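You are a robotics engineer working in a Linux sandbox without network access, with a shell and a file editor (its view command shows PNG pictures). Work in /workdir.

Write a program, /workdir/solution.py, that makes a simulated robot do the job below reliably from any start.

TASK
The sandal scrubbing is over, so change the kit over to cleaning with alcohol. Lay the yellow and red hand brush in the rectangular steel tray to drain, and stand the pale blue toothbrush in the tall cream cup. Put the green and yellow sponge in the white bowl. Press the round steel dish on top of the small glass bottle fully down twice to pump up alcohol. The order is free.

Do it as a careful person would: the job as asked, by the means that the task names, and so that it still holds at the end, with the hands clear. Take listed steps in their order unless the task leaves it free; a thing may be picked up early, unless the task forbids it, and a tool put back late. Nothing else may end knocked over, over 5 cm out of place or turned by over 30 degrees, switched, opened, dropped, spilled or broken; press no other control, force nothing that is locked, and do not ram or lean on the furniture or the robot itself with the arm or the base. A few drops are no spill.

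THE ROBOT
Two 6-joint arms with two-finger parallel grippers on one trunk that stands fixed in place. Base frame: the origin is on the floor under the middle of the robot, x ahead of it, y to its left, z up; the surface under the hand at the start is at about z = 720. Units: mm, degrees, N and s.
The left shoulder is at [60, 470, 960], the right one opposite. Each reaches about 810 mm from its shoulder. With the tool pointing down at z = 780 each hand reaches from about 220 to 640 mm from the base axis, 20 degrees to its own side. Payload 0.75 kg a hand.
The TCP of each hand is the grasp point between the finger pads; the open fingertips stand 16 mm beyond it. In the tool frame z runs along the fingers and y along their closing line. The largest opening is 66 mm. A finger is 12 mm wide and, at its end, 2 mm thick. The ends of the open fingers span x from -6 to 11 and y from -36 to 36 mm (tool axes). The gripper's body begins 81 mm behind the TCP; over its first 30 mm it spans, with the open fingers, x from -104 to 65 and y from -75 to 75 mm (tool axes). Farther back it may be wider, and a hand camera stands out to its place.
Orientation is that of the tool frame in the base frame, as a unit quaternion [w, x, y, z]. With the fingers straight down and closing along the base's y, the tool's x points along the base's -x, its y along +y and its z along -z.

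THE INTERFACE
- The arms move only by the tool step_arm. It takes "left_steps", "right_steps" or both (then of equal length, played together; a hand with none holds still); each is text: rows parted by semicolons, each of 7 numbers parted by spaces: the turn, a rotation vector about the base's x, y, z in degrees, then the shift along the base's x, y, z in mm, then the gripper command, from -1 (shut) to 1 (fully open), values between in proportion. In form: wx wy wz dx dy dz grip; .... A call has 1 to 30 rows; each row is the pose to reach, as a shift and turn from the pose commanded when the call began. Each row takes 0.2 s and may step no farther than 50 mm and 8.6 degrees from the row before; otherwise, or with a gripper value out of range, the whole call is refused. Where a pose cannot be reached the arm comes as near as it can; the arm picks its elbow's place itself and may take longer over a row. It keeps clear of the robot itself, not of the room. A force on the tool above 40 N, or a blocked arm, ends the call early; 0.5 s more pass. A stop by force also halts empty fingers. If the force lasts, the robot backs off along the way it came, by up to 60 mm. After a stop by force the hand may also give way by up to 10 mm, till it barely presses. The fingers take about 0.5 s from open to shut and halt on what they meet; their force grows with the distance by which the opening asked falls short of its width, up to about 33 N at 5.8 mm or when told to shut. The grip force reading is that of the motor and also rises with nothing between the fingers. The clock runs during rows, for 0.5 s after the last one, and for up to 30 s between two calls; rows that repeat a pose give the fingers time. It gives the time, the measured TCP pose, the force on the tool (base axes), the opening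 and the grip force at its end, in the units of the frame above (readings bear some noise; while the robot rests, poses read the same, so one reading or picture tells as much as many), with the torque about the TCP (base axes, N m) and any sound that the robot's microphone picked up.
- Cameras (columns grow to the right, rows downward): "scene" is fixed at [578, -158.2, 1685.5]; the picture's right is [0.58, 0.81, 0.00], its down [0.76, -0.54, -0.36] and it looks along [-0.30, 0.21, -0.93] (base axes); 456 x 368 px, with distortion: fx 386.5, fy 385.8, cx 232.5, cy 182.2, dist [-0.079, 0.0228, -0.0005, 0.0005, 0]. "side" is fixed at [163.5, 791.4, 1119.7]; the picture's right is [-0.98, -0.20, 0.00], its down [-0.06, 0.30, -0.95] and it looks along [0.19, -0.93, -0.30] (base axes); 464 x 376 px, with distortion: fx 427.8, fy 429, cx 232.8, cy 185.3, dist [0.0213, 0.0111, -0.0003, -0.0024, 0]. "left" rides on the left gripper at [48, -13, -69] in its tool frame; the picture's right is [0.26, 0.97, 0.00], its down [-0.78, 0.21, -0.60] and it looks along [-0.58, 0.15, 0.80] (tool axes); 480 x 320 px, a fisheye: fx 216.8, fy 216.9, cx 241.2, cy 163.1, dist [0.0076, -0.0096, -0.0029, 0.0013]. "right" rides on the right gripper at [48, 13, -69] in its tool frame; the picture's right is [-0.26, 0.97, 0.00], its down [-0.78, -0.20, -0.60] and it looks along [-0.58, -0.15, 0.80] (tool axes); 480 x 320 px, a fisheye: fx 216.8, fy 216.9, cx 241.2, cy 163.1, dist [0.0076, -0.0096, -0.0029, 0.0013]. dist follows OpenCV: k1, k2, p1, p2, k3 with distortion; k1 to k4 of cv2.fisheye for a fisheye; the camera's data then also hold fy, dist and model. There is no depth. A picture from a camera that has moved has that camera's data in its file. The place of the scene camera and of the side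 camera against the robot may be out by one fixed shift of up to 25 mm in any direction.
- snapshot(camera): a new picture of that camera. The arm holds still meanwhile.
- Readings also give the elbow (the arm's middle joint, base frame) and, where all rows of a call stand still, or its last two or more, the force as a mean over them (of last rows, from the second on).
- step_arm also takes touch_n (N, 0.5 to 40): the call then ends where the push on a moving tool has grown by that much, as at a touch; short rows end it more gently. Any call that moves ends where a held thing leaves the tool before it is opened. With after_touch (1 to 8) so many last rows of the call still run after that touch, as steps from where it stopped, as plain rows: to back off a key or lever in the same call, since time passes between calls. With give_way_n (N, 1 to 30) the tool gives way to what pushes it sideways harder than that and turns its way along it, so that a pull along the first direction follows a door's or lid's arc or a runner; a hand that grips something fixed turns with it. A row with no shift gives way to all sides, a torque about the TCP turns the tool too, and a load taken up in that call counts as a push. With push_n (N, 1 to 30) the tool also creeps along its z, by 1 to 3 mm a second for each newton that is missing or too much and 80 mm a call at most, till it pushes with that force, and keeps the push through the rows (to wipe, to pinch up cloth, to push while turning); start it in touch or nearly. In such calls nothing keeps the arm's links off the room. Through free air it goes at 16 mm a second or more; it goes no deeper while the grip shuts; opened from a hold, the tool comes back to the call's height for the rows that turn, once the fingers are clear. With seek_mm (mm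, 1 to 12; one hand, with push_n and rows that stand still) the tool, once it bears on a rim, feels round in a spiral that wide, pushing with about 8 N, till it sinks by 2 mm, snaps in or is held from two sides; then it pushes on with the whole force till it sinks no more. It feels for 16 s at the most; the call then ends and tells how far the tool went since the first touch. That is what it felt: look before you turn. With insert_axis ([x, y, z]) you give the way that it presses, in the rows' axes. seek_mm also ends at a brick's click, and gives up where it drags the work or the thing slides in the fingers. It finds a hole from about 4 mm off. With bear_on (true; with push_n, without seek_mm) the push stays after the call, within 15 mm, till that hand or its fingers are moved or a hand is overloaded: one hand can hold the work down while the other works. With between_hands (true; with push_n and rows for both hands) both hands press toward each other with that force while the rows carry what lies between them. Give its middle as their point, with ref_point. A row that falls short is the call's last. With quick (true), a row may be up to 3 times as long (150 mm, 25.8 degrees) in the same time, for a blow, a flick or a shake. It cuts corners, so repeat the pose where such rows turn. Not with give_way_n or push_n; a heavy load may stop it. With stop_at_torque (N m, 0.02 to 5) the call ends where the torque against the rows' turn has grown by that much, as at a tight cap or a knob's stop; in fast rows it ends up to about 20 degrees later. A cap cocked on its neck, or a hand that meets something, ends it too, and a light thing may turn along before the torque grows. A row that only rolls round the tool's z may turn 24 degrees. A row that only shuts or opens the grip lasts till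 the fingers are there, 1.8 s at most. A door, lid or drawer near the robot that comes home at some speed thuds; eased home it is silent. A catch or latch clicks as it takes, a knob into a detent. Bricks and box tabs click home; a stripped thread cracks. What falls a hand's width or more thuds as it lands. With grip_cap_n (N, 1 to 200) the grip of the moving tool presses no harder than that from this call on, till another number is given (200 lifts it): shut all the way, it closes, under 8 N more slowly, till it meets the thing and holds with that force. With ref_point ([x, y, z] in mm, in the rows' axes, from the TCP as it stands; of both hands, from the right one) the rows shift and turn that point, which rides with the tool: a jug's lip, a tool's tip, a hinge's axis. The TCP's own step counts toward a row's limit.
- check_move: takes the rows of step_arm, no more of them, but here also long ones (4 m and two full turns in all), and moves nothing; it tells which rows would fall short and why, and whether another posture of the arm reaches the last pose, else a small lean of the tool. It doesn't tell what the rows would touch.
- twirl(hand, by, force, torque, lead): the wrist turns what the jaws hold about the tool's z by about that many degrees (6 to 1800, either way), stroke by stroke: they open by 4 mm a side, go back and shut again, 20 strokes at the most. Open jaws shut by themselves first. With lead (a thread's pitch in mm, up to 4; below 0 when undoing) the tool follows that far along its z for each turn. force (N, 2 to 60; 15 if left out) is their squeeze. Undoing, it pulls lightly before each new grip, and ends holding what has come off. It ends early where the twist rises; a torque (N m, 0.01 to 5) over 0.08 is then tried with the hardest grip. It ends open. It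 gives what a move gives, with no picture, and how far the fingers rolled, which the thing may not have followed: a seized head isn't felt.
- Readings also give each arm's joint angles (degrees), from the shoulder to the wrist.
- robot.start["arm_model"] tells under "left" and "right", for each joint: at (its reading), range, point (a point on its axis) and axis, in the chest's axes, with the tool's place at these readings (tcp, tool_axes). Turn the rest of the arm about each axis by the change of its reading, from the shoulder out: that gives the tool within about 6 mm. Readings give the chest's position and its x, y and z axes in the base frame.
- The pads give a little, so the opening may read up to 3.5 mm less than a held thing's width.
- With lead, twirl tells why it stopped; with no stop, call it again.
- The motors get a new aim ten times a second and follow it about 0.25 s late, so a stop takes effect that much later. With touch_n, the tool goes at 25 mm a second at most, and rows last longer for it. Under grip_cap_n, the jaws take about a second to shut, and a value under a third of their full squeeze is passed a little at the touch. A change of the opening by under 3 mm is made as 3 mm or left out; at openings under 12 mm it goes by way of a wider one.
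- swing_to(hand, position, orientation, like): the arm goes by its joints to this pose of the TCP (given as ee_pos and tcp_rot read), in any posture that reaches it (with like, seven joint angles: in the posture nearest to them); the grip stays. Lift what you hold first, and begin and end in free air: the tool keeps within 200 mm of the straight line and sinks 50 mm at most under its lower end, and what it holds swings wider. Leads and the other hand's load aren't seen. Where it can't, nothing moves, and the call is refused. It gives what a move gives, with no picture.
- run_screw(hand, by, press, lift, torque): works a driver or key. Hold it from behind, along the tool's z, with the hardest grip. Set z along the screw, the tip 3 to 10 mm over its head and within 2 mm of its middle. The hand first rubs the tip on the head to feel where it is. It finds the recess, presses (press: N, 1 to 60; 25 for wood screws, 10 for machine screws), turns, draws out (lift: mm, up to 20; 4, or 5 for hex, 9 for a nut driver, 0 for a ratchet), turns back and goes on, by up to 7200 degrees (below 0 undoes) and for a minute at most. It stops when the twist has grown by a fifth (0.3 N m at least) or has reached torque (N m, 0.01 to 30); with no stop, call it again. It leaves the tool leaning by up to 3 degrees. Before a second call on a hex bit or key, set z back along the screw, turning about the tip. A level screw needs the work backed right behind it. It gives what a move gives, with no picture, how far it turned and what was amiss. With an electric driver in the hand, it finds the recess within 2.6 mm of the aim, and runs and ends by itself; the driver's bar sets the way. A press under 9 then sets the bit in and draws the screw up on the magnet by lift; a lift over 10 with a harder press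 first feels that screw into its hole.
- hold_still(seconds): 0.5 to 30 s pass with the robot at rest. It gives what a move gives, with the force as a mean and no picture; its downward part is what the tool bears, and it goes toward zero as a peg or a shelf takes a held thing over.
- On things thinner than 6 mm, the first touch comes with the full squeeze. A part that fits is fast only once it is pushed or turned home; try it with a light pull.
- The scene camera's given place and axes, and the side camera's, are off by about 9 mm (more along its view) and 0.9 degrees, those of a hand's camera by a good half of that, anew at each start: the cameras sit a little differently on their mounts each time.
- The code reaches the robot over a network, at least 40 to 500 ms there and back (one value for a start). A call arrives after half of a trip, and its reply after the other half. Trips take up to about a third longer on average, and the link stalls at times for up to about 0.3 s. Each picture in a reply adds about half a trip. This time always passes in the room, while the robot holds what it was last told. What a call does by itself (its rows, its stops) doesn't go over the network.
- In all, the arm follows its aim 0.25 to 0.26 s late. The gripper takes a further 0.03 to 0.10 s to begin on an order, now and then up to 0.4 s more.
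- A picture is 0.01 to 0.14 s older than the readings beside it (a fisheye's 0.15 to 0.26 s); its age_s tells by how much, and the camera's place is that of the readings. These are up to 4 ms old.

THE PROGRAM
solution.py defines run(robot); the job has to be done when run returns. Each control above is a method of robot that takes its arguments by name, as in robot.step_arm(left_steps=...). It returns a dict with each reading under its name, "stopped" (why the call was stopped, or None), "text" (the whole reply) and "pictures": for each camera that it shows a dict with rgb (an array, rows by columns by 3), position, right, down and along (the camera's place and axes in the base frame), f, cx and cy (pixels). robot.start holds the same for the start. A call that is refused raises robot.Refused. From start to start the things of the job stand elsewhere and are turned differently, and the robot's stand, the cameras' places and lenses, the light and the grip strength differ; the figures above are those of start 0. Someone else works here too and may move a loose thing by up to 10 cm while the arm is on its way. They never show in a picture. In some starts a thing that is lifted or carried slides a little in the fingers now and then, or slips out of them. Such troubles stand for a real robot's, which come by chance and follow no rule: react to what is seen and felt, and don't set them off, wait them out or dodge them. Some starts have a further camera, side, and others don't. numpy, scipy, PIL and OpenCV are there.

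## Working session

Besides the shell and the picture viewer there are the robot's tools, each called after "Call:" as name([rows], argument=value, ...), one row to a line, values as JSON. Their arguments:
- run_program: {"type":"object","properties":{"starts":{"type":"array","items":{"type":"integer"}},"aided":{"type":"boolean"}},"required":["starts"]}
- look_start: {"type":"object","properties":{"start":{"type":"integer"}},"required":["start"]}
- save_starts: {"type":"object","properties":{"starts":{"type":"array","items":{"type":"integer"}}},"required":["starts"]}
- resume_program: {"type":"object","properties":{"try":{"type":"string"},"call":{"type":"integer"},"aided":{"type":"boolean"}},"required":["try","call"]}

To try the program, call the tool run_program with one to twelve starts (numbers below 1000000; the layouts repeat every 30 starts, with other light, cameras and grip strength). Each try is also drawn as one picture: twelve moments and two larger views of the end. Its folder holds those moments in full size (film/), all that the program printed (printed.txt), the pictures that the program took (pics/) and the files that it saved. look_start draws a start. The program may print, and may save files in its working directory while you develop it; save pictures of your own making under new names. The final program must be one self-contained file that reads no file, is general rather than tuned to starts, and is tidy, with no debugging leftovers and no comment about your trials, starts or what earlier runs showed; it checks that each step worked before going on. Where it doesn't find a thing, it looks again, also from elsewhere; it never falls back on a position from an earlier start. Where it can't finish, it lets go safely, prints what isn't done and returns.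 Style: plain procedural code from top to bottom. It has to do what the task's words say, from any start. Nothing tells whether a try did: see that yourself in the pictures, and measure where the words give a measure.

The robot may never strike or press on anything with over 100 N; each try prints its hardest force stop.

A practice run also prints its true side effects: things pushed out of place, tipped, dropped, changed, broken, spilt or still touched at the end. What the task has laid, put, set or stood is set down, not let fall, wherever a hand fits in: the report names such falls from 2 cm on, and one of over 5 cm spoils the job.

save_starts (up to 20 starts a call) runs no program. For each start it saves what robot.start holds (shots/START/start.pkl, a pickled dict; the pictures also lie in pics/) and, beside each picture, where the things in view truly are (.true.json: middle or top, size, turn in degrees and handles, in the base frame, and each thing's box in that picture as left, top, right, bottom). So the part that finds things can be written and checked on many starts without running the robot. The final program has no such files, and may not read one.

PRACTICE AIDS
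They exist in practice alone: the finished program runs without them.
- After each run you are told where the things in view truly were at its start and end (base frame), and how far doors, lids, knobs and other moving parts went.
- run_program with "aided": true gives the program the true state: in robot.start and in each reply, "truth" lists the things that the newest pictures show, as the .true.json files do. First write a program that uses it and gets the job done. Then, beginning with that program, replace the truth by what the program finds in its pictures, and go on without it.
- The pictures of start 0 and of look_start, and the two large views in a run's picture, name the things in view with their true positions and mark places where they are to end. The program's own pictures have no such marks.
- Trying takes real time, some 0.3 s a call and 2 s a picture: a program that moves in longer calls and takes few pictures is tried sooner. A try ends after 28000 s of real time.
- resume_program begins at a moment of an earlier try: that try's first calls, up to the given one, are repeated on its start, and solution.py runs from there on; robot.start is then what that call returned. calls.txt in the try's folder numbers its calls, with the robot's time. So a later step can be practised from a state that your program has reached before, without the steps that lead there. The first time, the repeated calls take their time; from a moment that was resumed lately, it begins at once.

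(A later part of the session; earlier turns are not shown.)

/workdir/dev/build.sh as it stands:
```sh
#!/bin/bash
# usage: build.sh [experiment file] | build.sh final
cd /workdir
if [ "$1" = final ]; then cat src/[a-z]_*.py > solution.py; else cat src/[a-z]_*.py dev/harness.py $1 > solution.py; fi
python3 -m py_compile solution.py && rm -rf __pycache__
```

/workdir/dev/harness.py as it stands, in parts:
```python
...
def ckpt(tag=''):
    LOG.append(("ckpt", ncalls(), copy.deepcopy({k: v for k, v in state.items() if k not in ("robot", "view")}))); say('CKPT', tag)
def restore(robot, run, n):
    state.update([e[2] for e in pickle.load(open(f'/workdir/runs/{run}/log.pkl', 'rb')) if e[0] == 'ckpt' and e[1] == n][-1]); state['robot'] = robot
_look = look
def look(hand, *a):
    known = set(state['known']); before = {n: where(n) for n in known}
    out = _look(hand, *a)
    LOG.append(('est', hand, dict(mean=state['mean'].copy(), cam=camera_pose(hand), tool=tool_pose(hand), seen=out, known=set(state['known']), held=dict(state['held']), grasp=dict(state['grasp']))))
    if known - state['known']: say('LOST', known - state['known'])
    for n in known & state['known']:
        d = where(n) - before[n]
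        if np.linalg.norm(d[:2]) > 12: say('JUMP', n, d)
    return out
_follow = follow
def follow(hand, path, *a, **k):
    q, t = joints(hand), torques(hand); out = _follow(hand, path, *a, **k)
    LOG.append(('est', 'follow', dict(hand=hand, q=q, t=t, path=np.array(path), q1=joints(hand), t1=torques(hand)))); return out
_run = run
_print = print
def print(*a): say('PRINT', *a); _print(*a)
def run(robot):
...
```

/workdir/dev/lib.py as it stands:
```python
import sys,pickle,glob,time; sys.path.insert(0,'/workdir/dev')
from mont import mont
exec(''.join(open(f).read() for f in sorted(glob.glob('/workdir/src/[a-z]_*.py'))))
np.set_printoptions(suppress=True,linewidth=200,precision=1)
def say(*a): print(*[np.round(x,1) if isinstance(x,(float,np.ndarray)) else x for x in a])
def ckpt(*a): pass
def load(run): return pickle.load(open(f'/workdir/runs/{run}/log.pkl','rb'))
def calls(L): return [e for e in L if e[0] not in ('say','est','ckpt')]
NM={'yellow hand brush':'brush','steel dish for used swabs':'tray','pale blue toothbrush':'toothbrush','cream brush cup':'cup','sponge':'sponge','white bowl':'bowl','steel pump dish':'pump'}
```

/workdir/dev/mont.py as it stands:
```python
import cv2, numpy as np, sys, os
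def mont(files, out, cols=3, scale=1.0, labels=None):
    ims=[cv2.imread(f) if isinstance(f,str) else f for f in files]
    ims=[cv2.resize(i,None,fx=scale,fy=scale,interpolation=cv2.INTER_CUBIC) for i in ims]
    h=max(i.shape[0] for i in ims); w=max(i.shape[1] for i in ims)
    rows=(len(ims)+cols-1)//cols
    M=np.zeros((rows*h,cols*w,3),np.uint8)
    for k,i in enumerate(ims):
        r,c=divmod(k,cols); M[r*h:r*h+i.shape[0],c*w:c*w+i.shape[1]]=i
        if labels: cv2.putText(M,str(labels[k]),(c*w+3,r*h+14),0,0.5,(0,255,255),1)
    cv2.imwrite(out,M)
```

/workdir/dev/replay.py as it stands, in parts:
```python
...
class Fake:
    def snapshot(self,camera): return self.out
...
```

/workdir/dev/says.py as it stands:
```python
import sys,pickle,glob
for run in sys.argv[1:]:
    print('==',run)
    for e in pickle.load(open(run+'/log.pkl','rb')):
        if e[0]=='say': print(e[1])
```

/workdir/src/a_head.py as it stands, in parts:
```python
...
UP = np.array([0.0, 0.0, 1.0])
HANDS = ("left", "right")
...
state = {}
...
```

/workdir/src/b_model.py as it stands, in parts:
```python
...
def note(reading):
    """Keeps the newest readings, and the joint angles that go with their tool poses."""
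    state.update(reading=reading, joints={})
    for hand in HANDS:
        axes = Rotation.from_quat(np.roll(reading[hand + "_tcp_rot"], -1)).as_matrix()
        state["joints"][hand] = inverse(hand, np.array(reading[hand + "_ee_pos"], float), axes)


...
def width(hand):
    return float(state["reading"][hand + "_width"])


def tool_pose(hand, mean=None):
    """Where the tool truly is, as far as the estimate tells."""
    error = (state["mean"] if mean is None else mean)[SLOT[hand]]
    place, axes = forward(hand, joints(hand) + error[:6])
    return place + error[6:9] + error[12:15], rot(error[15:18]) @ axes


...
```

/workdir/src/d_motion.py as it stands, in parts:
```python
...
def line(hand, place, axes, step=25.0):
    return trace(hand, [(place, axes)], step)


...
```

View /workdir/view/a.png

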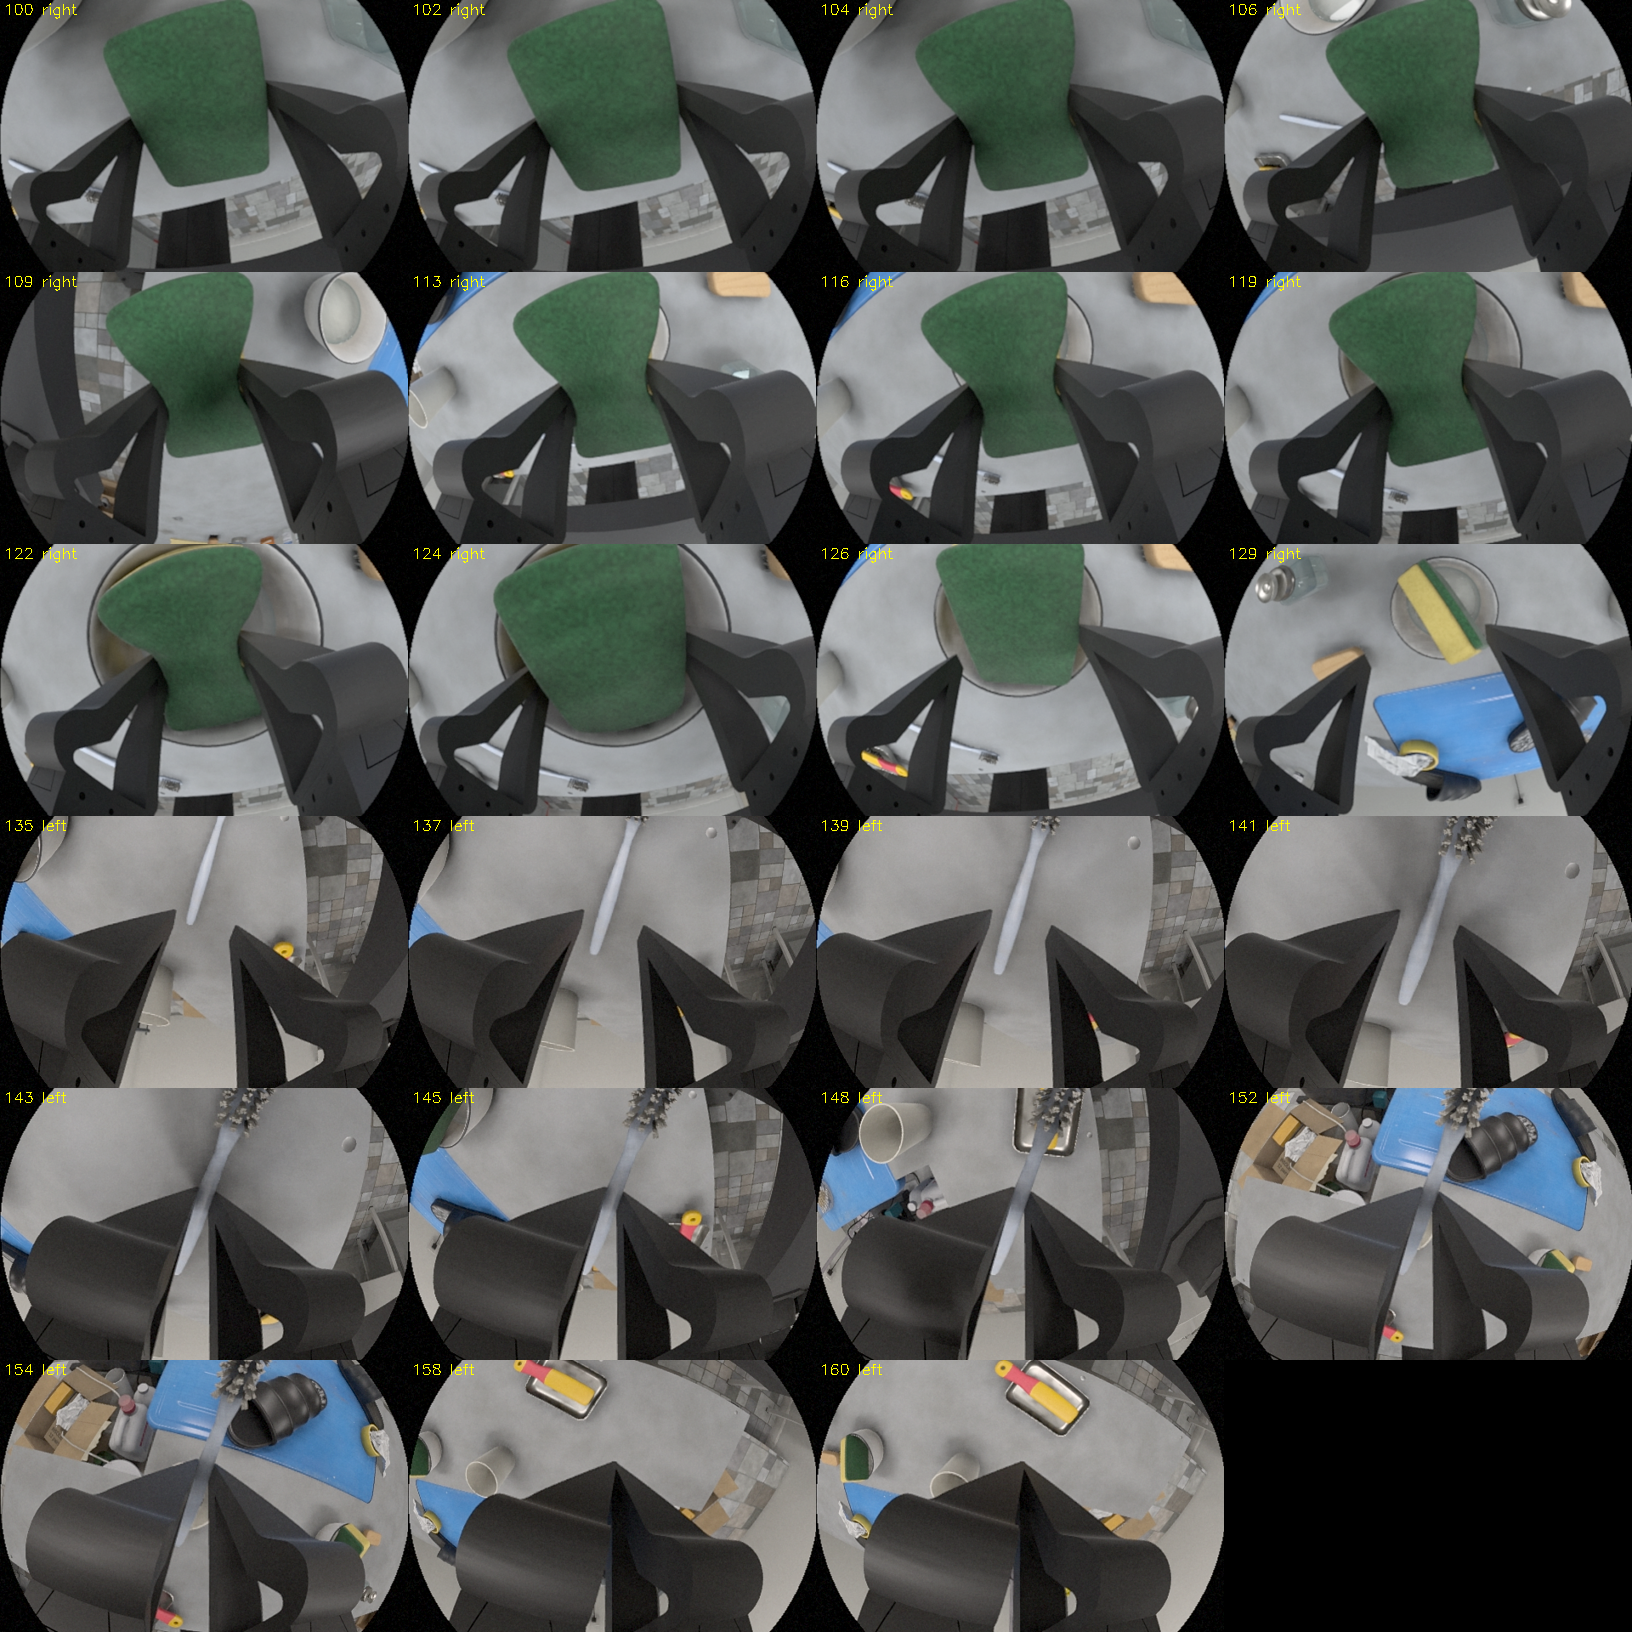

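```bash
cd /workdir && cat > dev/tr.py <<'E'
# tr.py run name from to: truth of a thing over the calls, beside the tool's readings
import sys; sys.path.insert(0,'/workdir/dev')
from lib import *
L=calls(load(sys.argv[1])); names=sys.argv[2].split(',')
for k in range(int(sys.argv[3]),min(int(sys.argv[4])+1,len(L))):
    n,a,o=L[k]
    if n=='step_arm':
        h='left' if 'left_steps' in a else 'right'; last=o
        if len(sys.argv)>5: print(k,h,'rows',a[h+'_steps'].count(';')+1,'t',o['time'],o[h+'_ee_pos'],o[h+'_width'],o[h+'_grasp_force'],o['stopped'] or '')
    else:
        for t in o.get('truth',[]):
            if NM.get(t['name']) in names: print(k,NM[t['name']],{q:t[q] for q in t if q in('centre','yaw','tilt','foot_top_z','top_z','now')})
E
python3 dev/tr.py 009_start2 cup,toothbrush 139 160 v;  python3 dev/tr.py 009_start2 sponge 100 130 v; grep -n "" runs/009_start2/calls.txt | sed -n 153,158p | cut -c1-250
```

```text
139 toothbrush {'centre': [339.0, 26.0, 727.0], 'yaw': -127.0, 'tilt': 0, 'foot_top_z': [720.0, 735.0]}
139 cup {'centre': [506.0, 192.0, 768.0], 'yaw': 55.0, 'tilt': 0, 'foot_top_z': [720.0, 815.0]}
140 left rows 5 t 232.4 [327.1, 15.4, 740.5] 29.8 0.0 
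141 toothbrush {'centre': [339.0, 26.0, 727.0], 'yaw': -127.0, 'tilt': 0, 'foot_top_z': [720.0, 735.0]}
141 cup {'centre': [506.0, 192.0, 768.0], 'yaw': 55.0, 'tilt': 0, 'foot_top_z': [720.0, 815.0]}
142 left rows 8 t 234.8 [327.7, 14.4, 741.9] 7.4 25.1 
143 toothbrush {'centre': [342.0, 25.0, 728.0], 'yaw': -128.0, 'tilt': 8, 'foot_top_z': [719.0, 736.0]}
143 cup {'centre': [506.0, 192.0, 768.0], 'yaw': 55.0, 'tilt': 0, 'foot_top_z': [720.0, 815.0]}
144 left rows 8 t 237.3 [328.6, 10.7, 864.7] 7.4 25.3 
145 toothbrush {'centre': [343.0, 21.0, 851.0], 'yaw': -128.0, 'tilt': 8, 'foot_top_z': [841.0, 860.0]}
145 cup {'centre': [506.0, 192.0, 768.0], 'yaw': 55.0, 'tilt': 0, 'foot_top_z': [720.0, 815.0]}
146 left rows 5 t 239.2 [328.9, 9.7, 900.2] 7.4 24.8 
147 left rows 13 t 242.4 [356.0, 275.6, 934.4] 7.2 24.7 
148 toothbrush {'centre': [366.0, 289.0, 913.0], 'yaw': -121.0, 'tilt': 20, 'foot_top_z': [880.0, 947.0]}
148 cup {'centre': [506.0, 192.0, 768.0], 'yaw': 55.0, 'tilt': 0, 'foot_top_z': [720.0, 815.0]}
149 left rows 30 t 249.4 [498.6, 211.7, 968.6] 7.2 25.2 
150 left rows 7 t 251.4 [513.1, 198.8, 974.6] 7.2 24.9 
151 left rows 4 t 252.8 [512.5, 197.8, 979.3] 7.2 24.8 
152 toothbrush {'centre': [511.0, 191.0, 958.0], 'yaw': 1.0, 'tilt': 52, 'foot_top_z': [884.0, 1032.0]}
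152 cup {'centre': [506.0, 192.0, 768.0], 'yaw': 55.0, 'tilt': 0, 'foot_top_z': [720.0, 815.0]}
153 left rows 5 t 254.7 [511.0, 201.2, 935.3] 7.2 25.0 
154 toothbrush {'centre': [509.0, 194.0, 914.0], 'yaw': 0.0, 'tilt': 52, 'foot_top_z': [840.0, 988.0]}
154 cup {'centre': [506.0, 192.0, 768.0], 'yaw': 55.0, 'tilt': 0, 'foot_top_z': [720.0, 815.0]}
155 left rows 6 t 256.8 [510.5, 202.3, 882.3] 0.0 19.5 stopped in row 5 (left hand): the held thing left the tool; the commanded pose is now the measured one
156 left rows 30 t 263.4 [407.8, 303.2, 959.3] 0.0 19.8 
157 left rows 17 t 267.4 [337.9, 323.7, 996.6] 0.0 19.9 
158 toothbrush {'centre': [621.0, 214.0, 307.0], 'yaw': -99.0, 'tilt': 0, 'foot_top_z': [300.0, 315.0]}
158 cup {'centre': [483.0, 122.0, 768.0], 'yaw': 54.0, 'tilt': 0, 'foot_top_z': [720.0, 815.0]}
159 left rows 7 t 270.1 [337.3, 200.8, 990.0] 0.0 20.5 
160 toothbrush {'centre': [621.0, 214.0, 307.0], 'yaw': -99.0, 'tilt': 0, 'foot_top_z': [300.0, 315.0]}
160 cup {'centre': [483.0, 122.0, 768.0], 'yaw': 54.0, 'tilt': 0, 'foot_top_z': [720.0, 815.0]}
100 sponge {'centre': [350.0, -176.0, 736.0], 'top_z': 752.0}
101 right rows 4 t 165.4 [344.7, -169.9, 749.8] 65.5 0.0 
102 sponge {'centre': [350.0, -176.0, 736.0], 'top_z': 752.0}
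103 right rows 8 t 167.7 [344.7, -169.7, 749.9] 47.9 4.5 
104 sponge {'centre': [350.0, -176.0, 736.0], 'top_z': 752.0}
105 right rows 9 t 170.4 [345.9, -169.2, 875.4] 46.6 4.5 
106 sponge {'centre': [351.0, -175.0, 860.0], 'top_z': 877.0}
107 right rows 30 t 177.5 [331.2, -200.7, 878.6] 36.7 6.8 
108 right rows 9 t 179.9 [330.3, -207.8, 879.3] 36.7 6.0 
109 sponge {'centre': [329.0, -210.0, 862.0], 'top_z': 882.0}
110 right rows 30 t 186.8 [441.9, -133.1, 875.0] 36.7 6.2 
111 right rows 11 t 189.6 [471.5, -119.6, 874.3] 36.7 6.0 
112 right rows 4 t 191.0 [471.9, -119.4, 879.0] 36.7 6.3 
113 sponge {'centre': [477.0, -125.0, 862.0], 'top_z': 881.0}
114 right rows 5 t 192.9 [464.9, -122.4, 831.7] 36.7 6.4 
115 right rows 4 t 194.3 [467.7, -119.4, 836.6] 36.7 6.3 
116 sponge {'centre': [475.0, -125.0, 819.0], 'top_z': 840.0}
117 right rows 5 t 196.1 [469.9, -118.8, 807.9] 36.7 6.0 
118 right rows 4 t 197.5 [469.6, -119.1, 803.4] 36.7 6.6 
119 sponge {'centre': [477.0, -124.0, 788.0], 'top_z': 808.0}
120 right rows 5 t 199.3 [470.5, -118.7, 775.3] 36.7 7.3 
121 right rows 4 t 200.7 [468.9, -118.8, 775.4] 36.7 6.1 
122 sponge {'centre': [477.0, -125.0, 763.0], 'top_z': 790.0}
123 right rows 5 t 202.6 [468.6, -119.0, 775.3] 65.8 0.2 
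124 sponge {'centre': [478.0, -126.0, 769.0], 'top_z': 795.0}
125 right rows 9 t 205.2 [461.8, -120.0, 816.7] 65.8 0.2 
126 sponge {'centre': [483.0, -130.0, 785.0], 'top_z': 820.0}
127 right rows 5 t 207.1 [462.3, -118.8, 858.5] 65.8 0.0 
128 right rows 30 t 213.7 [474.9, -134.4, 889.0] 65.8 0.0 
129 sponge {'centre': [478.0, -126.0, 787.0], 'top_z': 836.0}
130 right rows 15 t 217.7 [305.3, -416.3, 1028.2] 65.8 0.0 
153:153 254.7 s step_arm
154:154 254.8 s snapshot
155:155 256.8 s step_arm
156:156 263.4 s step_arm
157:157 267.4 s step_arm
158:158 267.5 s snapshot
```

```bash
cd /workdir && python3 dev/says.py runs/009_start1 runs/009_start3 runs/009_start4 | grep -v "^\[.*\] [0-9]* tip" | grep -v "held brush" | grep -v "\] brush .* True" | cut -c1-140
```

```text
== runs/009_start1
[10] JUMP toothbrush [11.9  9.8  1.4]
[10] JUMP brush [8.4 8.8 1.5]
[17] CKPT []
[21] pump 110 True off [  1.3   1.8 110.1] [0.6 0.7 3.3]
[23] pump 55 True off [-0.7  0.5 56.7] [2.1 0.9 5. ]
[25] pump 25 True off [ 0.3  0.6 26. ] [-1.8 -0.1  3.5]
[34] sunk 5.2
[36] pump 25 True off [-0.7 -0.5 25.4] [-6.  -3.4 -5.8]
[45] sunk 6.0
[46] CKPT ['brush']
[46] plan brush left 0.0 [16.  0. 23.] [0. 0. 0.]
[59] width 29.7 32.0
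[61] width 29.7 32.4
[64] inspect {'brush', 'tray'}
[64] rest 0.0 [-25.    0.    5.3] [0. 3. 0.]
[67] tray 68 {'brush'} off [-0.2  2.3 68.2] [1.2 0.2 4. ] 28.8
[69] tray 23 {'brush'} off [-1.9 -0.2 22.8] [-0.4  0.8  5.3] 28.8
[71] tray 9.0 {'brush'} off [ 0.3 -0.2 10.2] [-11.3   4.3   3. ] 28.8
[77] tray 0 {'brush'} off [ 2.5 -1.2  3. ] [-5.3  2.5  8.2] 28.6
[85] CKPT ['sponge']
[85] plan sponge right 0.0 [-4.  0. 29.] [  0.   0. 180.]
[89] sponge 100 True off [ -0.8  -0.2 100.8] [-10.   -9.8   0.3]
[91] sponge 45 True off [-0.3 -1.2 45.1] [2.8 2.3 4.7]
[94] sponge 18 True off [-0.5 -0.4 18.9] [ 5.6  7.2 -0.7]
[105] sponge 0 True off [-0.1 -0.3  0.9] [-0.7  0.   1.3]
[106] width 46.4 5.5
[107] held sponge [0. 0. 0.] [-0.1 -0.1 -1.3] 0.6 0.6
[108] width 44.9 5.3
[109] held sponge [ 0.  4. -5.] [-0.   3.8 -1.6] 0.6 0.6
[111] held sponge [0. 0. 0.] [-0.1 -0.3  0.8] 0.6 0.6
[111] inspect {'bowl', 'sponge'}
[111] rest 0.0 [ 0.  0. 17.] [0. 0. 0.]
[115] held sponge [0. 0. 0.] [-0.1  0.1  0.2] 0.6 0.4
[115] bowl 109 {'cup'} off [  0.6   0.8 107.5] [13.9  9.7 -0.4] 44.9
[118] held sponge [0. 0. 0.] [-0.2  0.2  0. ] 0.6 0.5
[118] bowl 64 {'cup'} off [ 1.  -1.2 63.8] [4.7 4.  2.1] 44.9
[121] held sponge [ 0. -4. -5.] [ 1.3 -3.2 -4. ] 0.6 0.4
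[121] bowl 29.5 set() off [ 0.4  0.  31.8] [-11.7  -9.1   3.5] 44.9
[127] held sponge [6. 0. 0.] [ 4.6 -2.6  1. ] 0.6 0.5
[127] bowl 0 {'bowl', 'sponge'} off [0.8 0.  1.7] [-3.7 -3.9  0.9] 44.9
[135] CKPT ['toothbrush']
[135] plan toothbrush right 4.3 [20.9  0.  19.7] [ 37.4   0.  176.1]
[136] STOPPED stopped in row 5 (right hand): the held thing left the tool; the commanded pose is now the measured one
[139] LOST {'toothbrush'}
[139] toothbrush 110 False off [ -0.3  -0.6 108.4] [16.2 17.9 -2.1]
[139] PRINT the toothbrush is not where it was
[149] plan toothbrush right 4.3 [20.9  0.  19.7] [ 37.4   0.  176.1]
[155] LOST {'toothbrush'}
[155] toothbrush 110 False off [ -0.7  -0.5 110.2] [-1.8 -2.9  1.5]
[155] PRINT the toothbrush is not where it was
[165] plan toothbrush right 4.3 [20.9  0.  19.7] [ 37.4   0.  176.1]
[171] LOST {'toothbrush'}
[171] toothbrush 110 False off [ -0.3  -1.4 109.7] [0.8 0.  3.7]
[171] PRINT the toothbrush is not where it was
[181] plan toothbrush right 4.3 [20.9  0.  19.7] [ 37.4   0.  176.1]
[187] LOST {'toothbrush'}
[187] toothbrush 110 False off [ -0.3  -2.3 109.4] [-5.  -6.1  3.8]
[187] PRINT the toothbrush is not where it was
[190] real time 984
== runs/009_start3
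[8] JUMP sponge [ 10.8 -12.4  -1.9]
[17] CKPT []
[20] LOST {'pump'}
[20] pump 110 False off [ -0.3   2.1 105.9] [10.   7.6  0.4]
[20] PRINT the pump is not where it was
[24] pump 110 True off [  0.8   0.5 112.2] [-13.3  -9.   -2.7]
[27] pump 55 True off [ 0.9  0.  55.7] [-13.2  -8.4  -1.9]
[29] pump 25 True off [-0.4 -0.4 25.7] [4.5 2.6 4.7]
[38] sunk 6.3
[41] pump 25 True off [ 0.1 -0.2 24.9] [-8.5 -6.2 -3.7]
[50] sunk 6.0
[51] CKPT ['brush']
[51] plan brush left 12.8 [36.5  0.  21.9] [ 0. 30.  0.]
[65] width 30.4 29.9
[67] width 30.4 29.9
[70] inspect {'brush', 'tray'}
[70] rest 2.5 [-25.    0.    5.3] [0. 3. 0.]
[75] tray 68 {'brush'} off [-0.   0.1 67.5] [-2.3  0.5  3.4] 30.4
[78] tray 23 {'brush', 'tray'} off [ 0.1 -1.4 23.2] [-9.5  0.   3.8] 30.4
[83] tray 9.0 {'brush', 'tray'} off [-1.  -0.2  8.8] [ 2.7  0.9 -4. ] 30.4
[85] tray 0 {'brush'} off [ 0.1 -0.4  1.8] [-10.5  -1.9   9.4] 30.4
[93] CKPT ['sponge']
[93] plan sponge right 22.3 [-10.3   0.   31.5] [ 31.3   0.  177.3]
[97] sponge 100 True off [  0.2   1.4 100.1] [-0.2 -2.1 -7.7]
[100] sponge 45 True off [-0.8 -0.5 47.1] [-6.8 -8.9  4. ]
[102] sponge 18 True off [-0.  -0.2 19.5] [-1.1  0.8  4.5]
[109] sponge 0 True off [-1.5 -0.2 -0.2] [1.6 0.7 0.1]
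[110] width 46.3 4.4
[111] held sponge [0. 0. 0.] [-0.4 -0.6 -0. ] 0.6 0.6
[112] width 42.1 5.2
[113] held sponge [0. 4. 0.] [-0.5  3.4  0.5] 0.6 0.4
[115] held sponge [0. 4. 0.] [-0.6  3.4  0.7] 0.6 0.3
[115] inspect {'bowl'}
[115] rest 19.9 [ 2.1  1.8 17.2] [  12.2    4.4 -139.6]
[117] held sponge [0. 4. 0.] [-0.7  3.7  1. ] 0.6 0.2
[117] bowl 109 {'cup'} off [  1.9  -2.1 112.6] [-17.1 -19.8  -0.6] 42.1
[119] held sponge [0. 4. 0.] [-0.6  3.4  0.6] 0.6 0.2
[119] bowl 64 set() off [-0.2 -2.1 65.1] [-7.2 -8.4  1.8] 42.1
[123] held sponge [  3.   4. -10.] [  1.9   4.2 -13. ] 0.6 0.3
[123] bowl 29.5 {'bowl'} off [ 0.1  1.2 31. ] [-1.2 -1.1 -0.3] 42.1
[126] held sponge [-21.  -8.  40.] [-21.  -8.  40.] 0.2 0.0
[126] bowl 0 set() off [-0.5 -0.6 -1.7] [ 8.6 10.  -1.4] 42.1
[133] CKPT ['toothbrush']
[133] plan toothbrush left 4.2 [20.9  0.  19.7] [ 37.4   0.  176.1]
[139] toothbrush 110 True off [ -0.1   0.3 112.3] [-4.3  1.8  2. ]
[141] toothbrush 60 True off [ 0.6  0.2 61.7] [ 0.  -0.7  3.4]
[145] toothbrush 34 True off [-1.7  0.  34.3] [ 7.6 -4.5 -1. ]
[148] toothbrush 0 True off [0.8 0.3 0.5] [-0.3 -0.1 -0.5]
[149] width 7.8 30.2
[150] held toothbrush [-6. 12. 15.] [-6.5  3.1  7.4] 0.3 0.5
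[151] width 7.8 29.9
[152] held toothbrush [-3.  8. 10.] [-4.3  2.4  3.7] 0.3 0.3
[155] held toothbrush [ 9. 12. 20.] [10.2  8.1 13.8] 0.4 0.4
[155] inspect {'cup'}
[155] rest 4.2 [21.9  0.  92.3] [  0. -70.   0.]
[160] held toothbrush [9. 4. 5.] [9.2 2.  0.9] 0.4 0.3
[160] cup 145 set() off [  0.4  -2.  141.3] [12.7 -9.5 -0.2] 7.8
[162] held toothbrush [6. 8. 5.] [ 4.4  2.3 -0.5] 0.3 0.4
[162] cup 100 set() off [ 0.5  2.2 99.4] [ 6.3 -4.2  4.7] 7.8
[165] held toothbrush [-3.  0.  0.] [-2.  -0.1 -2.4] 0.3 0.4
[165] cup 47.5 set() off [-1.   2.1 46.4] [ 6.4 -7.6  1.3] 7.8
[168] held toothbrush [-6.  8. 30.] [-6.6  8.8 30.5] 0.6 0.3
[168] cup 0 set() off [-0.5 -1.1 -0.2] [ 6.5 -3.8 -2. ] 7.8
[178] real time 573
== runs/009_start4
[6] LOST {'tray'}
[6] JUMP toothbrush [18.2 -0.7  1.3]
[6] JUMP brush [13.5 -1.1  1.2]
[8] JUMP toothbrush [15.7 10.1  1. ]
[8] JUMP brush [11.4  9.6  1. ]
[8] JUMP sponge [-14.9 -10.9   3.5]
[17] CKPT []
[20] pump 110 True off [ -2.3   1.4 111.6] [ 7.4  5.8 -1.5]
[22] pump 55 True off [-0.7 -0.  55.2] [4.  1.2 3.8]
[24] pump 25 True off [-0.7  0.1 25.9] [-2.3 -1.6  1.7]
[36] STOPPED stopped in row 3 (right hand): the force on the tool passed its limit at 40 N (the readings are from after the stop); the comma
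[37] sunk 5.0
[41] pump 25 True off [-0.4 -0.6 24.8] [6.8 5.3 1.5]
[50] STOPPED stopped in row 4 (right hand): the force on the tool passed its limit at 40 N (the readings are from after the stop); the comma
[51] sunk 5.4
[52] CKPT ['brush']
[55] plan brush left 0.0 [16.  0. 23.] [0. 0. 0.]
[72] width 29.6 33.3
[74] width 29.6 33.1
[78] inspect {'tray', 'brush'}
[78] rest 0.1 [25.  -0.   5.3] [ -4.7   0.  179.9]
[82] tray 68 {'brush'} off [ 1.7 -1.2 70.3] [ 4.6 -2.   3. ] 29.4
[85] tray 23 {'brush'} off [ 0.1 -0.5 23.1] [ 5.2 -1.2  0.3] 29.2
[87] tray 9.0 {'brush'} off [-0.1 -0.5  8.5] [-14.3   4.1   2. ] 29.2
[93] tray 0 {'tray', 'brush'} off [ 1.9 -1.2  0.9] [-4.   1.3  2.4] 29.2
[100] CKPT ['sponge']
[100] plan sponge right 6.5 [ 2.8  0.  28.7] [-31.3  -0.  177.3]
[105] sponge 100 True off [-2.   1.3 99.2] [ 6.2  6.  -3.1]
[108] sponge 45 True off [ 0.4 -1.2 45.7] [-5.7 -5.3  3.2]
[112] sponge 18 True off [ 0.1 -0.2 19.4] [1.8 4.5 0.1]
[121] sponge 0 True off [ 0.1  0.  -0.8] [4.  5.8 0.3]
[122] width 46.0 4.6
[123] held sponge [0. 0. 0.] [-0.2 -0.6  0.1] 0.6 0.5
[124] width 42.8 4.8
[125] held sponge [0. 4. 0.] [-0.4  4.  -1.4] 0.6 0.4
[128] held sponge [ -6.   8. -20.] [ -5.3   6.5 -21.9] 0.6 0.5
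[128] inspect {'bowl', 'sponge'}
[128] rest 13.2 [-2.8  0.  17.2] [ 0. 10.  0.]
[135] held sponge [ 6.  0. 20.] [ 5.5 -1.6 20.8] 0.6 0.4
[135] bowl 109 set() off [ -0.   -1.  109.7] [-11.5  -9.9  -1.5] 42.8
[137] held sponge [ 6.  0. 20.] [ 5.3 -1.5 20.3] 0.6 0.4
[137] bowl 64 set() off [-1.3  0.1 65.6] [5.  5.  4.6] 42.8
[140] held sponge [ 3. -4.  0.] [ 4.1 -4.   0.2] 0.6 0.4
[140] bowl 29.5 set() off [ 0.2 -0.3 29.6] [-0.5 -0.7 -0.6] 43.0
[145] held sponge [ 3. -4. -5.] [ 2.7 -4.3 -5.5] 0.6 0.3
[145] bowl 0 {'bowl'} off [1.3 0.1 0.3] [ 8.6  6.4 -0.5] 43.2
[153] CKPT ['toothbrush']
[153] plan toothbrush right 22.4 [20.9  0.  19.7] [ 37.4   0.  176.1]
[157] toothbrush 110 True off [  0.7  -1.2 109.5] [17.1 17.3 -2.7]
[159] toothbrush 60 True off [ 0.7 -2.7 59.1] [-5.4 -6.6  3.7]
[165] toothbrush 34 True off [-2.2  0.2 35.1] [ -9.3 -11.3   0.1]
[167] toothbrush 0 True off [ 0.1 -0.5  1.7] [-16.5 -18.2   5.3]
[168] width 7.6 32.9
[169] held toothbrush [-3.  8. 15.] [-0.6  4.6 10.5] 0.3 0.3
[170] width 7.6 33.3
[171] held toothbrush [ 3. -8. -5.] [ 1.7 -7.6 -4.8] 0.2 0.2
[173] held toothbrush [ 6. 16. 15.] [2.7 9.5 9.4] 0.3 0.4
[173] inspect {'cup'}
[173] rest 17.5 [ 5.1  8.8 96.2] [ 40.6 -70.3  50.1]
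[176] held toothbrush [9. 8. 5.] [7.4 6.3 3.3] 0.3 0.4
[176] cup 145 set() off [  0.6   0.7 140.6] [23.2 26.1  1.8] 7.6
[179] held toothbrush [ 6.  8. 15.] [ 4.8  6.7 13.3] 0.3 0.3
[179] cup 100 set() off [ 0.8 -1.5 98.8] [-2.8 -3.4 -0.8] 7.6
[181] held toothbrush [ 6.  8. 10.] [ 6.5  7.5 10.4] 0.3 0.3
[181] cup 47.5 set() off [-1.5 -0.9 48.8] [-8.4 -8.1  3.9] 7.6
[186] held toothbrush [9. 4. 0.] [7.1 4.  0.8] 0.3 0.4
[186] cup 0 set() off [0.2 0.  0.2] [10.1  8.8 -1.9] 7.6
[195] real time 612
```

```bash
cd /workdir && python3 -c "import mujoco" 2>&1 | tail -1; python3 - <<'E'
p='dev/harness.py'; s=open(p).read()
old=s[s.index('def restore('):s.index('_look = look')]
new='''def restore(robot, run, n):
    k = 0
    for e in pickle.load(open(f'/workdir/runs/{run}/log.pkl', 'rb')):
        if e[0] == 'ckpt': state.update(e[2])
        elif e[0] == 'est':
            if e[1] in HANDS: state.update({q: v for q, v in e[2].items() if q in ('mean', 'cov', 'known', 'held', 'grasp', 'stowed')})
        elif e[0] not in ('start', 'say'):
            k += 1
            if k > n: break
            if e[0] == 'step_arm':
                note(e[2])
                for h in HANDS:
                    if h + '_steps' in e[1]: state['opening'][h] = 33 * (1 + float(e[1][h + '_steps'].split()[-1]))
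    state['robot'] = robot; ckpt()
def truth(name, *cams):
    for c in cams or ('scene',):
        for t in state['robot'].snapshot(camera=c).get('truth', []):
            if name in t['name']: return {q: t[q] for q in t if q in ('centre', 'yaw', 'tilt', 'top_z', 'corners')}
'''
s=s.replace(old,new).replace("mean=state['mean'].copy(), cam","mean=state['mean'].copy(), cov=state['cov'].copy(), stowed=set(state['stowed']), cam")
open(p,'w').write(s)
E
cat > dev/exp5.py <<'E'
def experiment(robot):
    restore(robot, '009_start2', 154); h = 'left'
    p, A = tool_pose(h)
    for d in range(8, 66, 8):
        line(h, p - UP * d, A, 8)
        T = {t['name']: t for c in ('scene', 'left') for t in robot.snapshot(camera=c).get('truth', [])}
        _print(d, width(h), [(n[:10], T[n]['centre'], T[n].get('tilt'), T[n]['foot_top_z']) for n in T if 'cup' in n or 'tooth' in n])
E
dev/build.sh dev/exp5.py
```

```text
(no output)
```

Call:
resume_program(try="009_start2", call=154, aided=true)

```text
start 2: the program ran to its end; ended at 255 s after 0 calls; force stops 0; side effects: toothbrush is still touched; picture: runs/010_start2/film.png
truly, at the start (base frame, mm): yellow hand brush middle [340.0, 130.0, 732.0], turned 0.0 degrees; steel dish for used swabs middle [310.0, 242.0, 729.0], turned 71.0 degrees; pale blue toothbrush middle [339.0, 26.0, 727.0], turned -127.0 degrees; cream brush cup middle [506.0, 192.0, 768.0], turned 55.0 degrees; sponge middle [351.0, -170.0, 736.0]; white bowl middle [478.0, -127.0, 750.0], turned 84.0 degrees; steel pump dish middle [380.0, -290.0, 815.0], slid to -0.0 (shut 0.0, open 6.0); steel pump collar middle [380.0, -290.0, 768.0], turned -90.0 degrees; glass pump bottle middle [380.0, -290.0, 760.0], turned -90.0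 degrees; nail brush middle [520.0, -300.0, 737.0], turned -90.0 degrees
truly, at the end (base frame, mm): yellow hand brush middle [302.0, 219.0, 738.0], turned 71.0 degrees; steel dish for used swabs middle [310.0, 242.0, 729.0], turned 71.0 degrees; pale blue toothbrush middle [509.0, 194.0, 914.0], turned 0.0 degrees; cream brush cup middle [506.0, 192.0, 768.0], turned 55.0 degrees; sponge middle [478.0, -126.0, 787.0]; white bowl middle [478.0, -127.0, 750.0], turned 84.0 degrees; steel pump dish middle [379.0, -291.0, 815.0], slid to -0.0 (shut 0.0, open 6.0); steel pump collar middle [379.0, -291.0, 768.0], turned -90.0 degrees; black right sandal middle [716.0, 59.0, 760.0], turned 136.0 degrees; glass pump bottle middle [379.0, -291.0, 760.0], turned -90.0 degrees; nail brush middle [520.0, -300.0, 737.0], turned -90.0 degrees; cotton swab middle [865.0, 195.0, 743.0], turned -99.0 degrees; cotton swab middle [868.0, 189.0, 747.0], turned -74.0 degrees; cotton swab middle [867.0, 184.0, 741.0], turned -66.0 degrees; cotton swab middle [870.0, 194.0, 743.0], turned -99.0 degrees; cotton swab middle [876.0, 197.0, 746.0], turned -99.0 degrees
truly, parts that move: steel pump dish slides from 0 (shut) to 6 (open) mm: -0 at the start, -0 to 6 on the way, -0 at the end; right box flap turns from -25 (shut) to 165 (open) degrees: -0.3 at the start, -0.3 to -0.3 on the way, -0.3 at the end
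Traceback (most recent call last):
  File "solution.py", line 1151, in run
    try: (experiment if 'experiment' in globals() else _run)(Proxy(robot))
         ~~~~~~~~~~~~~~~~~~~~~~~~~~~~~~~~~~~~~~~~~~~~~~~~~~~^^^^^^^^^^^^^^
  File "solution.py", line 1156, in experiment
    restore(robot, '009_start2', 154); h = 'left'
    ~~~~~~~^^^^^^^^^^^^^^^^^^^^^^^^^^
  File "solution.py", line 1126, in restore
    if h + '_steps' in e[1]: state['opening'][h] = 33 * (1 + float(e[1][h + '_steps'].split()[-1]))
                             ~~~~~^^^^^^^^^^^
KeyError: 'opening'
```

```bash
cd /workdir && sed -i 's/^    k = 0$/    k = 0; state["opening"] = {}/' dev/harness.py && dev/build.sh dev/exp5.py && wc -l src/* dev/harness.py
```

```text
   89 src/a_head.py
  158 src/b_model.py
  363 src/c_vision.py
  203 src/d_motion.py
  278 src/e_tasks.py
   63 dev/harness.py
 1154 total
```

Call:
resume_program(try="009_start2", call=154, aided=true)

```text
start 2: the program ran to its end; ended at 265 s after 16 calls; force stops 0; side effects: none; picture: runs/011_start2/film.png
truly, at the start (base frame, mm): yellow hand brush middle [340.0, 130.0, 732.0], turned 0.0 degrees; steel dish for used swabs middle [310.0, 242.0, 729.0], turned 71.0 degrees; pale blue toothbrush middle [339.0, 26.0, 727.0], turned -127.0 degrees; cream brush cup middle [506.0, 192.0, 768.0], turned 55.0 degrees; sponge middle [351.0, -170.0, 736.0]; white bowl middle [478.0, -127.0, 750.0], turned 84.0 degrees; steel pump dish middle [380.0, -290.0, 815.0], slid to -0.0 (shut 0.0, open 6.0); steel pump collar middle [380.0, -290.0, 768.0], turned -90.0 degrees; glass pump bottle middle [380.0, -290.0, 760.0], turned -90.0 degrees; nail brush middle [520.0, -300.0, 737.0], turned -90.0 degrees
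truly, at the end (base frame, mm): yellow hand brush middle [302.0, 219.0, 738.0], turned 71.0 degrees; steel dish for used swabs middle [310.0, 242.0, 729.0], turned 71.0 degrees; pale blue toothbrush middle [521.0, 303.0, 726.0], turned -59.0 degrees; cream brush cup middle [507.0, 192.0, 768.0], turned 55.0 degrees; sponge middle [478.0, -126.0, 787.0]; white bowl middle [478.0, -127.0, 750.0], turned 84.0 degrees; steel pump dish middle [379.0, -291.0, 815.0], slid to -0.0 (shut 0.0, open 6.0); steel pump collar middle [379.0, -291.0, 768.0], turned -90.0 degrees; black right sandal middle [716.0, 59.0, 760.0], turned 136.0 degrees; glass pump bottle middle [379.0, -291.0, 760.0], turned -90.0 degrees; nail brush middle [520.0, -300.0, 737.0], turned -90.0 degrees; cotton swab middle [865.0, 195.0, 743.0], turned -99.0 degrees; cotton swab middle [868.0, 189.0, 747.0], turned -74.0 degrees; cotton swab middle [867.0, 184.0, 741.0], turned -66.0 degrees; cotton swab middle [870.0, 194.0, 743.0], turned -99.0 degrees; cotton swab middle [871.0, 186.0, 741.0], turned -66.0 degrees
truly, parts that move: steel pump dish slides from 0 (shut) to 6 (open) mm: -0 at the start, -0 to -0 on the way, -0 at the end
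8 7.2 [('pale blue ', [508.0, 195.0, 904.0], 52, [830.0, 979.0]), ('cream brus', [506.0, 192.0, 768.0], 0, [720.0, 815.0])]
16 7.2 [('pale blue ', [510.0, 194.0, 898.0], 52, [823.0, 972.0]), ('cream brus', [506.0, 192.0, 768.0], 0, [720.0, 815.0])]
24 7.2 [('pale blue ', [510.0, 194.0, 891.0], 52, [816.0, 965.0]), ('cream brus', [506.0, 192.0, 768.0], 0, [720.0, 815.0])]
32 7.2 [('pale blue ', [509.0, 194.0, 882.0], 52, [808.0, 956.0]), ('cream brus', [506.0, 192.0, 768.0], 0, [720.0, 815.0])]
40 7.0 [('pale blue ', [508.0, 195.0, 873.0], 51, [799.0, 946.0]), ('cream brus', [506.0, 192.0, 768.0], 0, [720.0, 815.0])]
 in run
    try: (experiment if 'experiment' in globals() else _run)(Proxy(robot))
         ~~~~~~~~~~~~~~~~~~~~~~~~~~~~~~~~~~~~~~~~~~~~~~~~~~~^^^^^^^^^^^^^^
  File "solution.py", line 1159, in experiment
    line(h, p - UP * d, A, 8)
    ~~~~^^^^^^^^^^^^^^^^^^^^^
  File "solution.py", line 686, in line
    return trace(hand, [(place, axes)], step)
  File "solution.py", line 682, in trace
    return follow(hand, path)
  File "solution.py", line 1144, in follow
    q, t = joints(hand), torques(hand); out = _follow(hand, path, *a, **k)
                                              ~~~~~~~^^^^^^^^^^^^^^^^^^^^^
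  File "solution.py", line 671, in follow
    return command(hand, aims + [aims[-1]] + [path[-1] + 0.6 * drag[-1]] * 2)
  File "solution.py", line 661, in command
    raise Trouble(f"the {name} slipped out of the fingers")
<run_path>.Trouble: the toothbrush slipped out of the fingers
```

```bash
cd /workdir && cat > dev/pm.py <<'E'
# pm.py cols scale run:a-b ... : montage over several runs
import sys,pickle,cv2,numpy as np; sys.path.insert(0,'/workdir/dev')
from mont import mont
ims=[]; lab=[]
for spec in sys.argv[3:]:
    run,rs=spec.split(':')
    L=[e for e in pickle.load(open(f'/workdir/runs/{run}/log.pkl','rb')) if e[0] not in ('say','est','ckpt')]
    for a in rs.split(','):
        lo,hi=(a.split('-')+[a])[:2]
        for k in range(int(lo),min(int(hi)+1,len(L))):
            for c,p in L[k][2].get('pictures',{}).items():
                ims.append(cv2.resize((255*(p['rgb'][...,::-1]/255.)**.7).astype(np.uint8),(480,320)) if c not in('left','right') else (255*(p['rgb'][...,::-1]/255.)**.7).astype(np.uint8)); lab.append(f'{run[9:]}/{k}')
mont(ims,'/workdir/view/a.png',int(sys.argv[1]),float(sys.argv[2]),lab)
E
python3 dev/pm.py 5 0.66 009_start2:69-79 009_start1:121-135 009_start3:123-133 009_start4:140-153 009_start3:20,24 009_start4:125-128,135
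```

```text
(no output)
```

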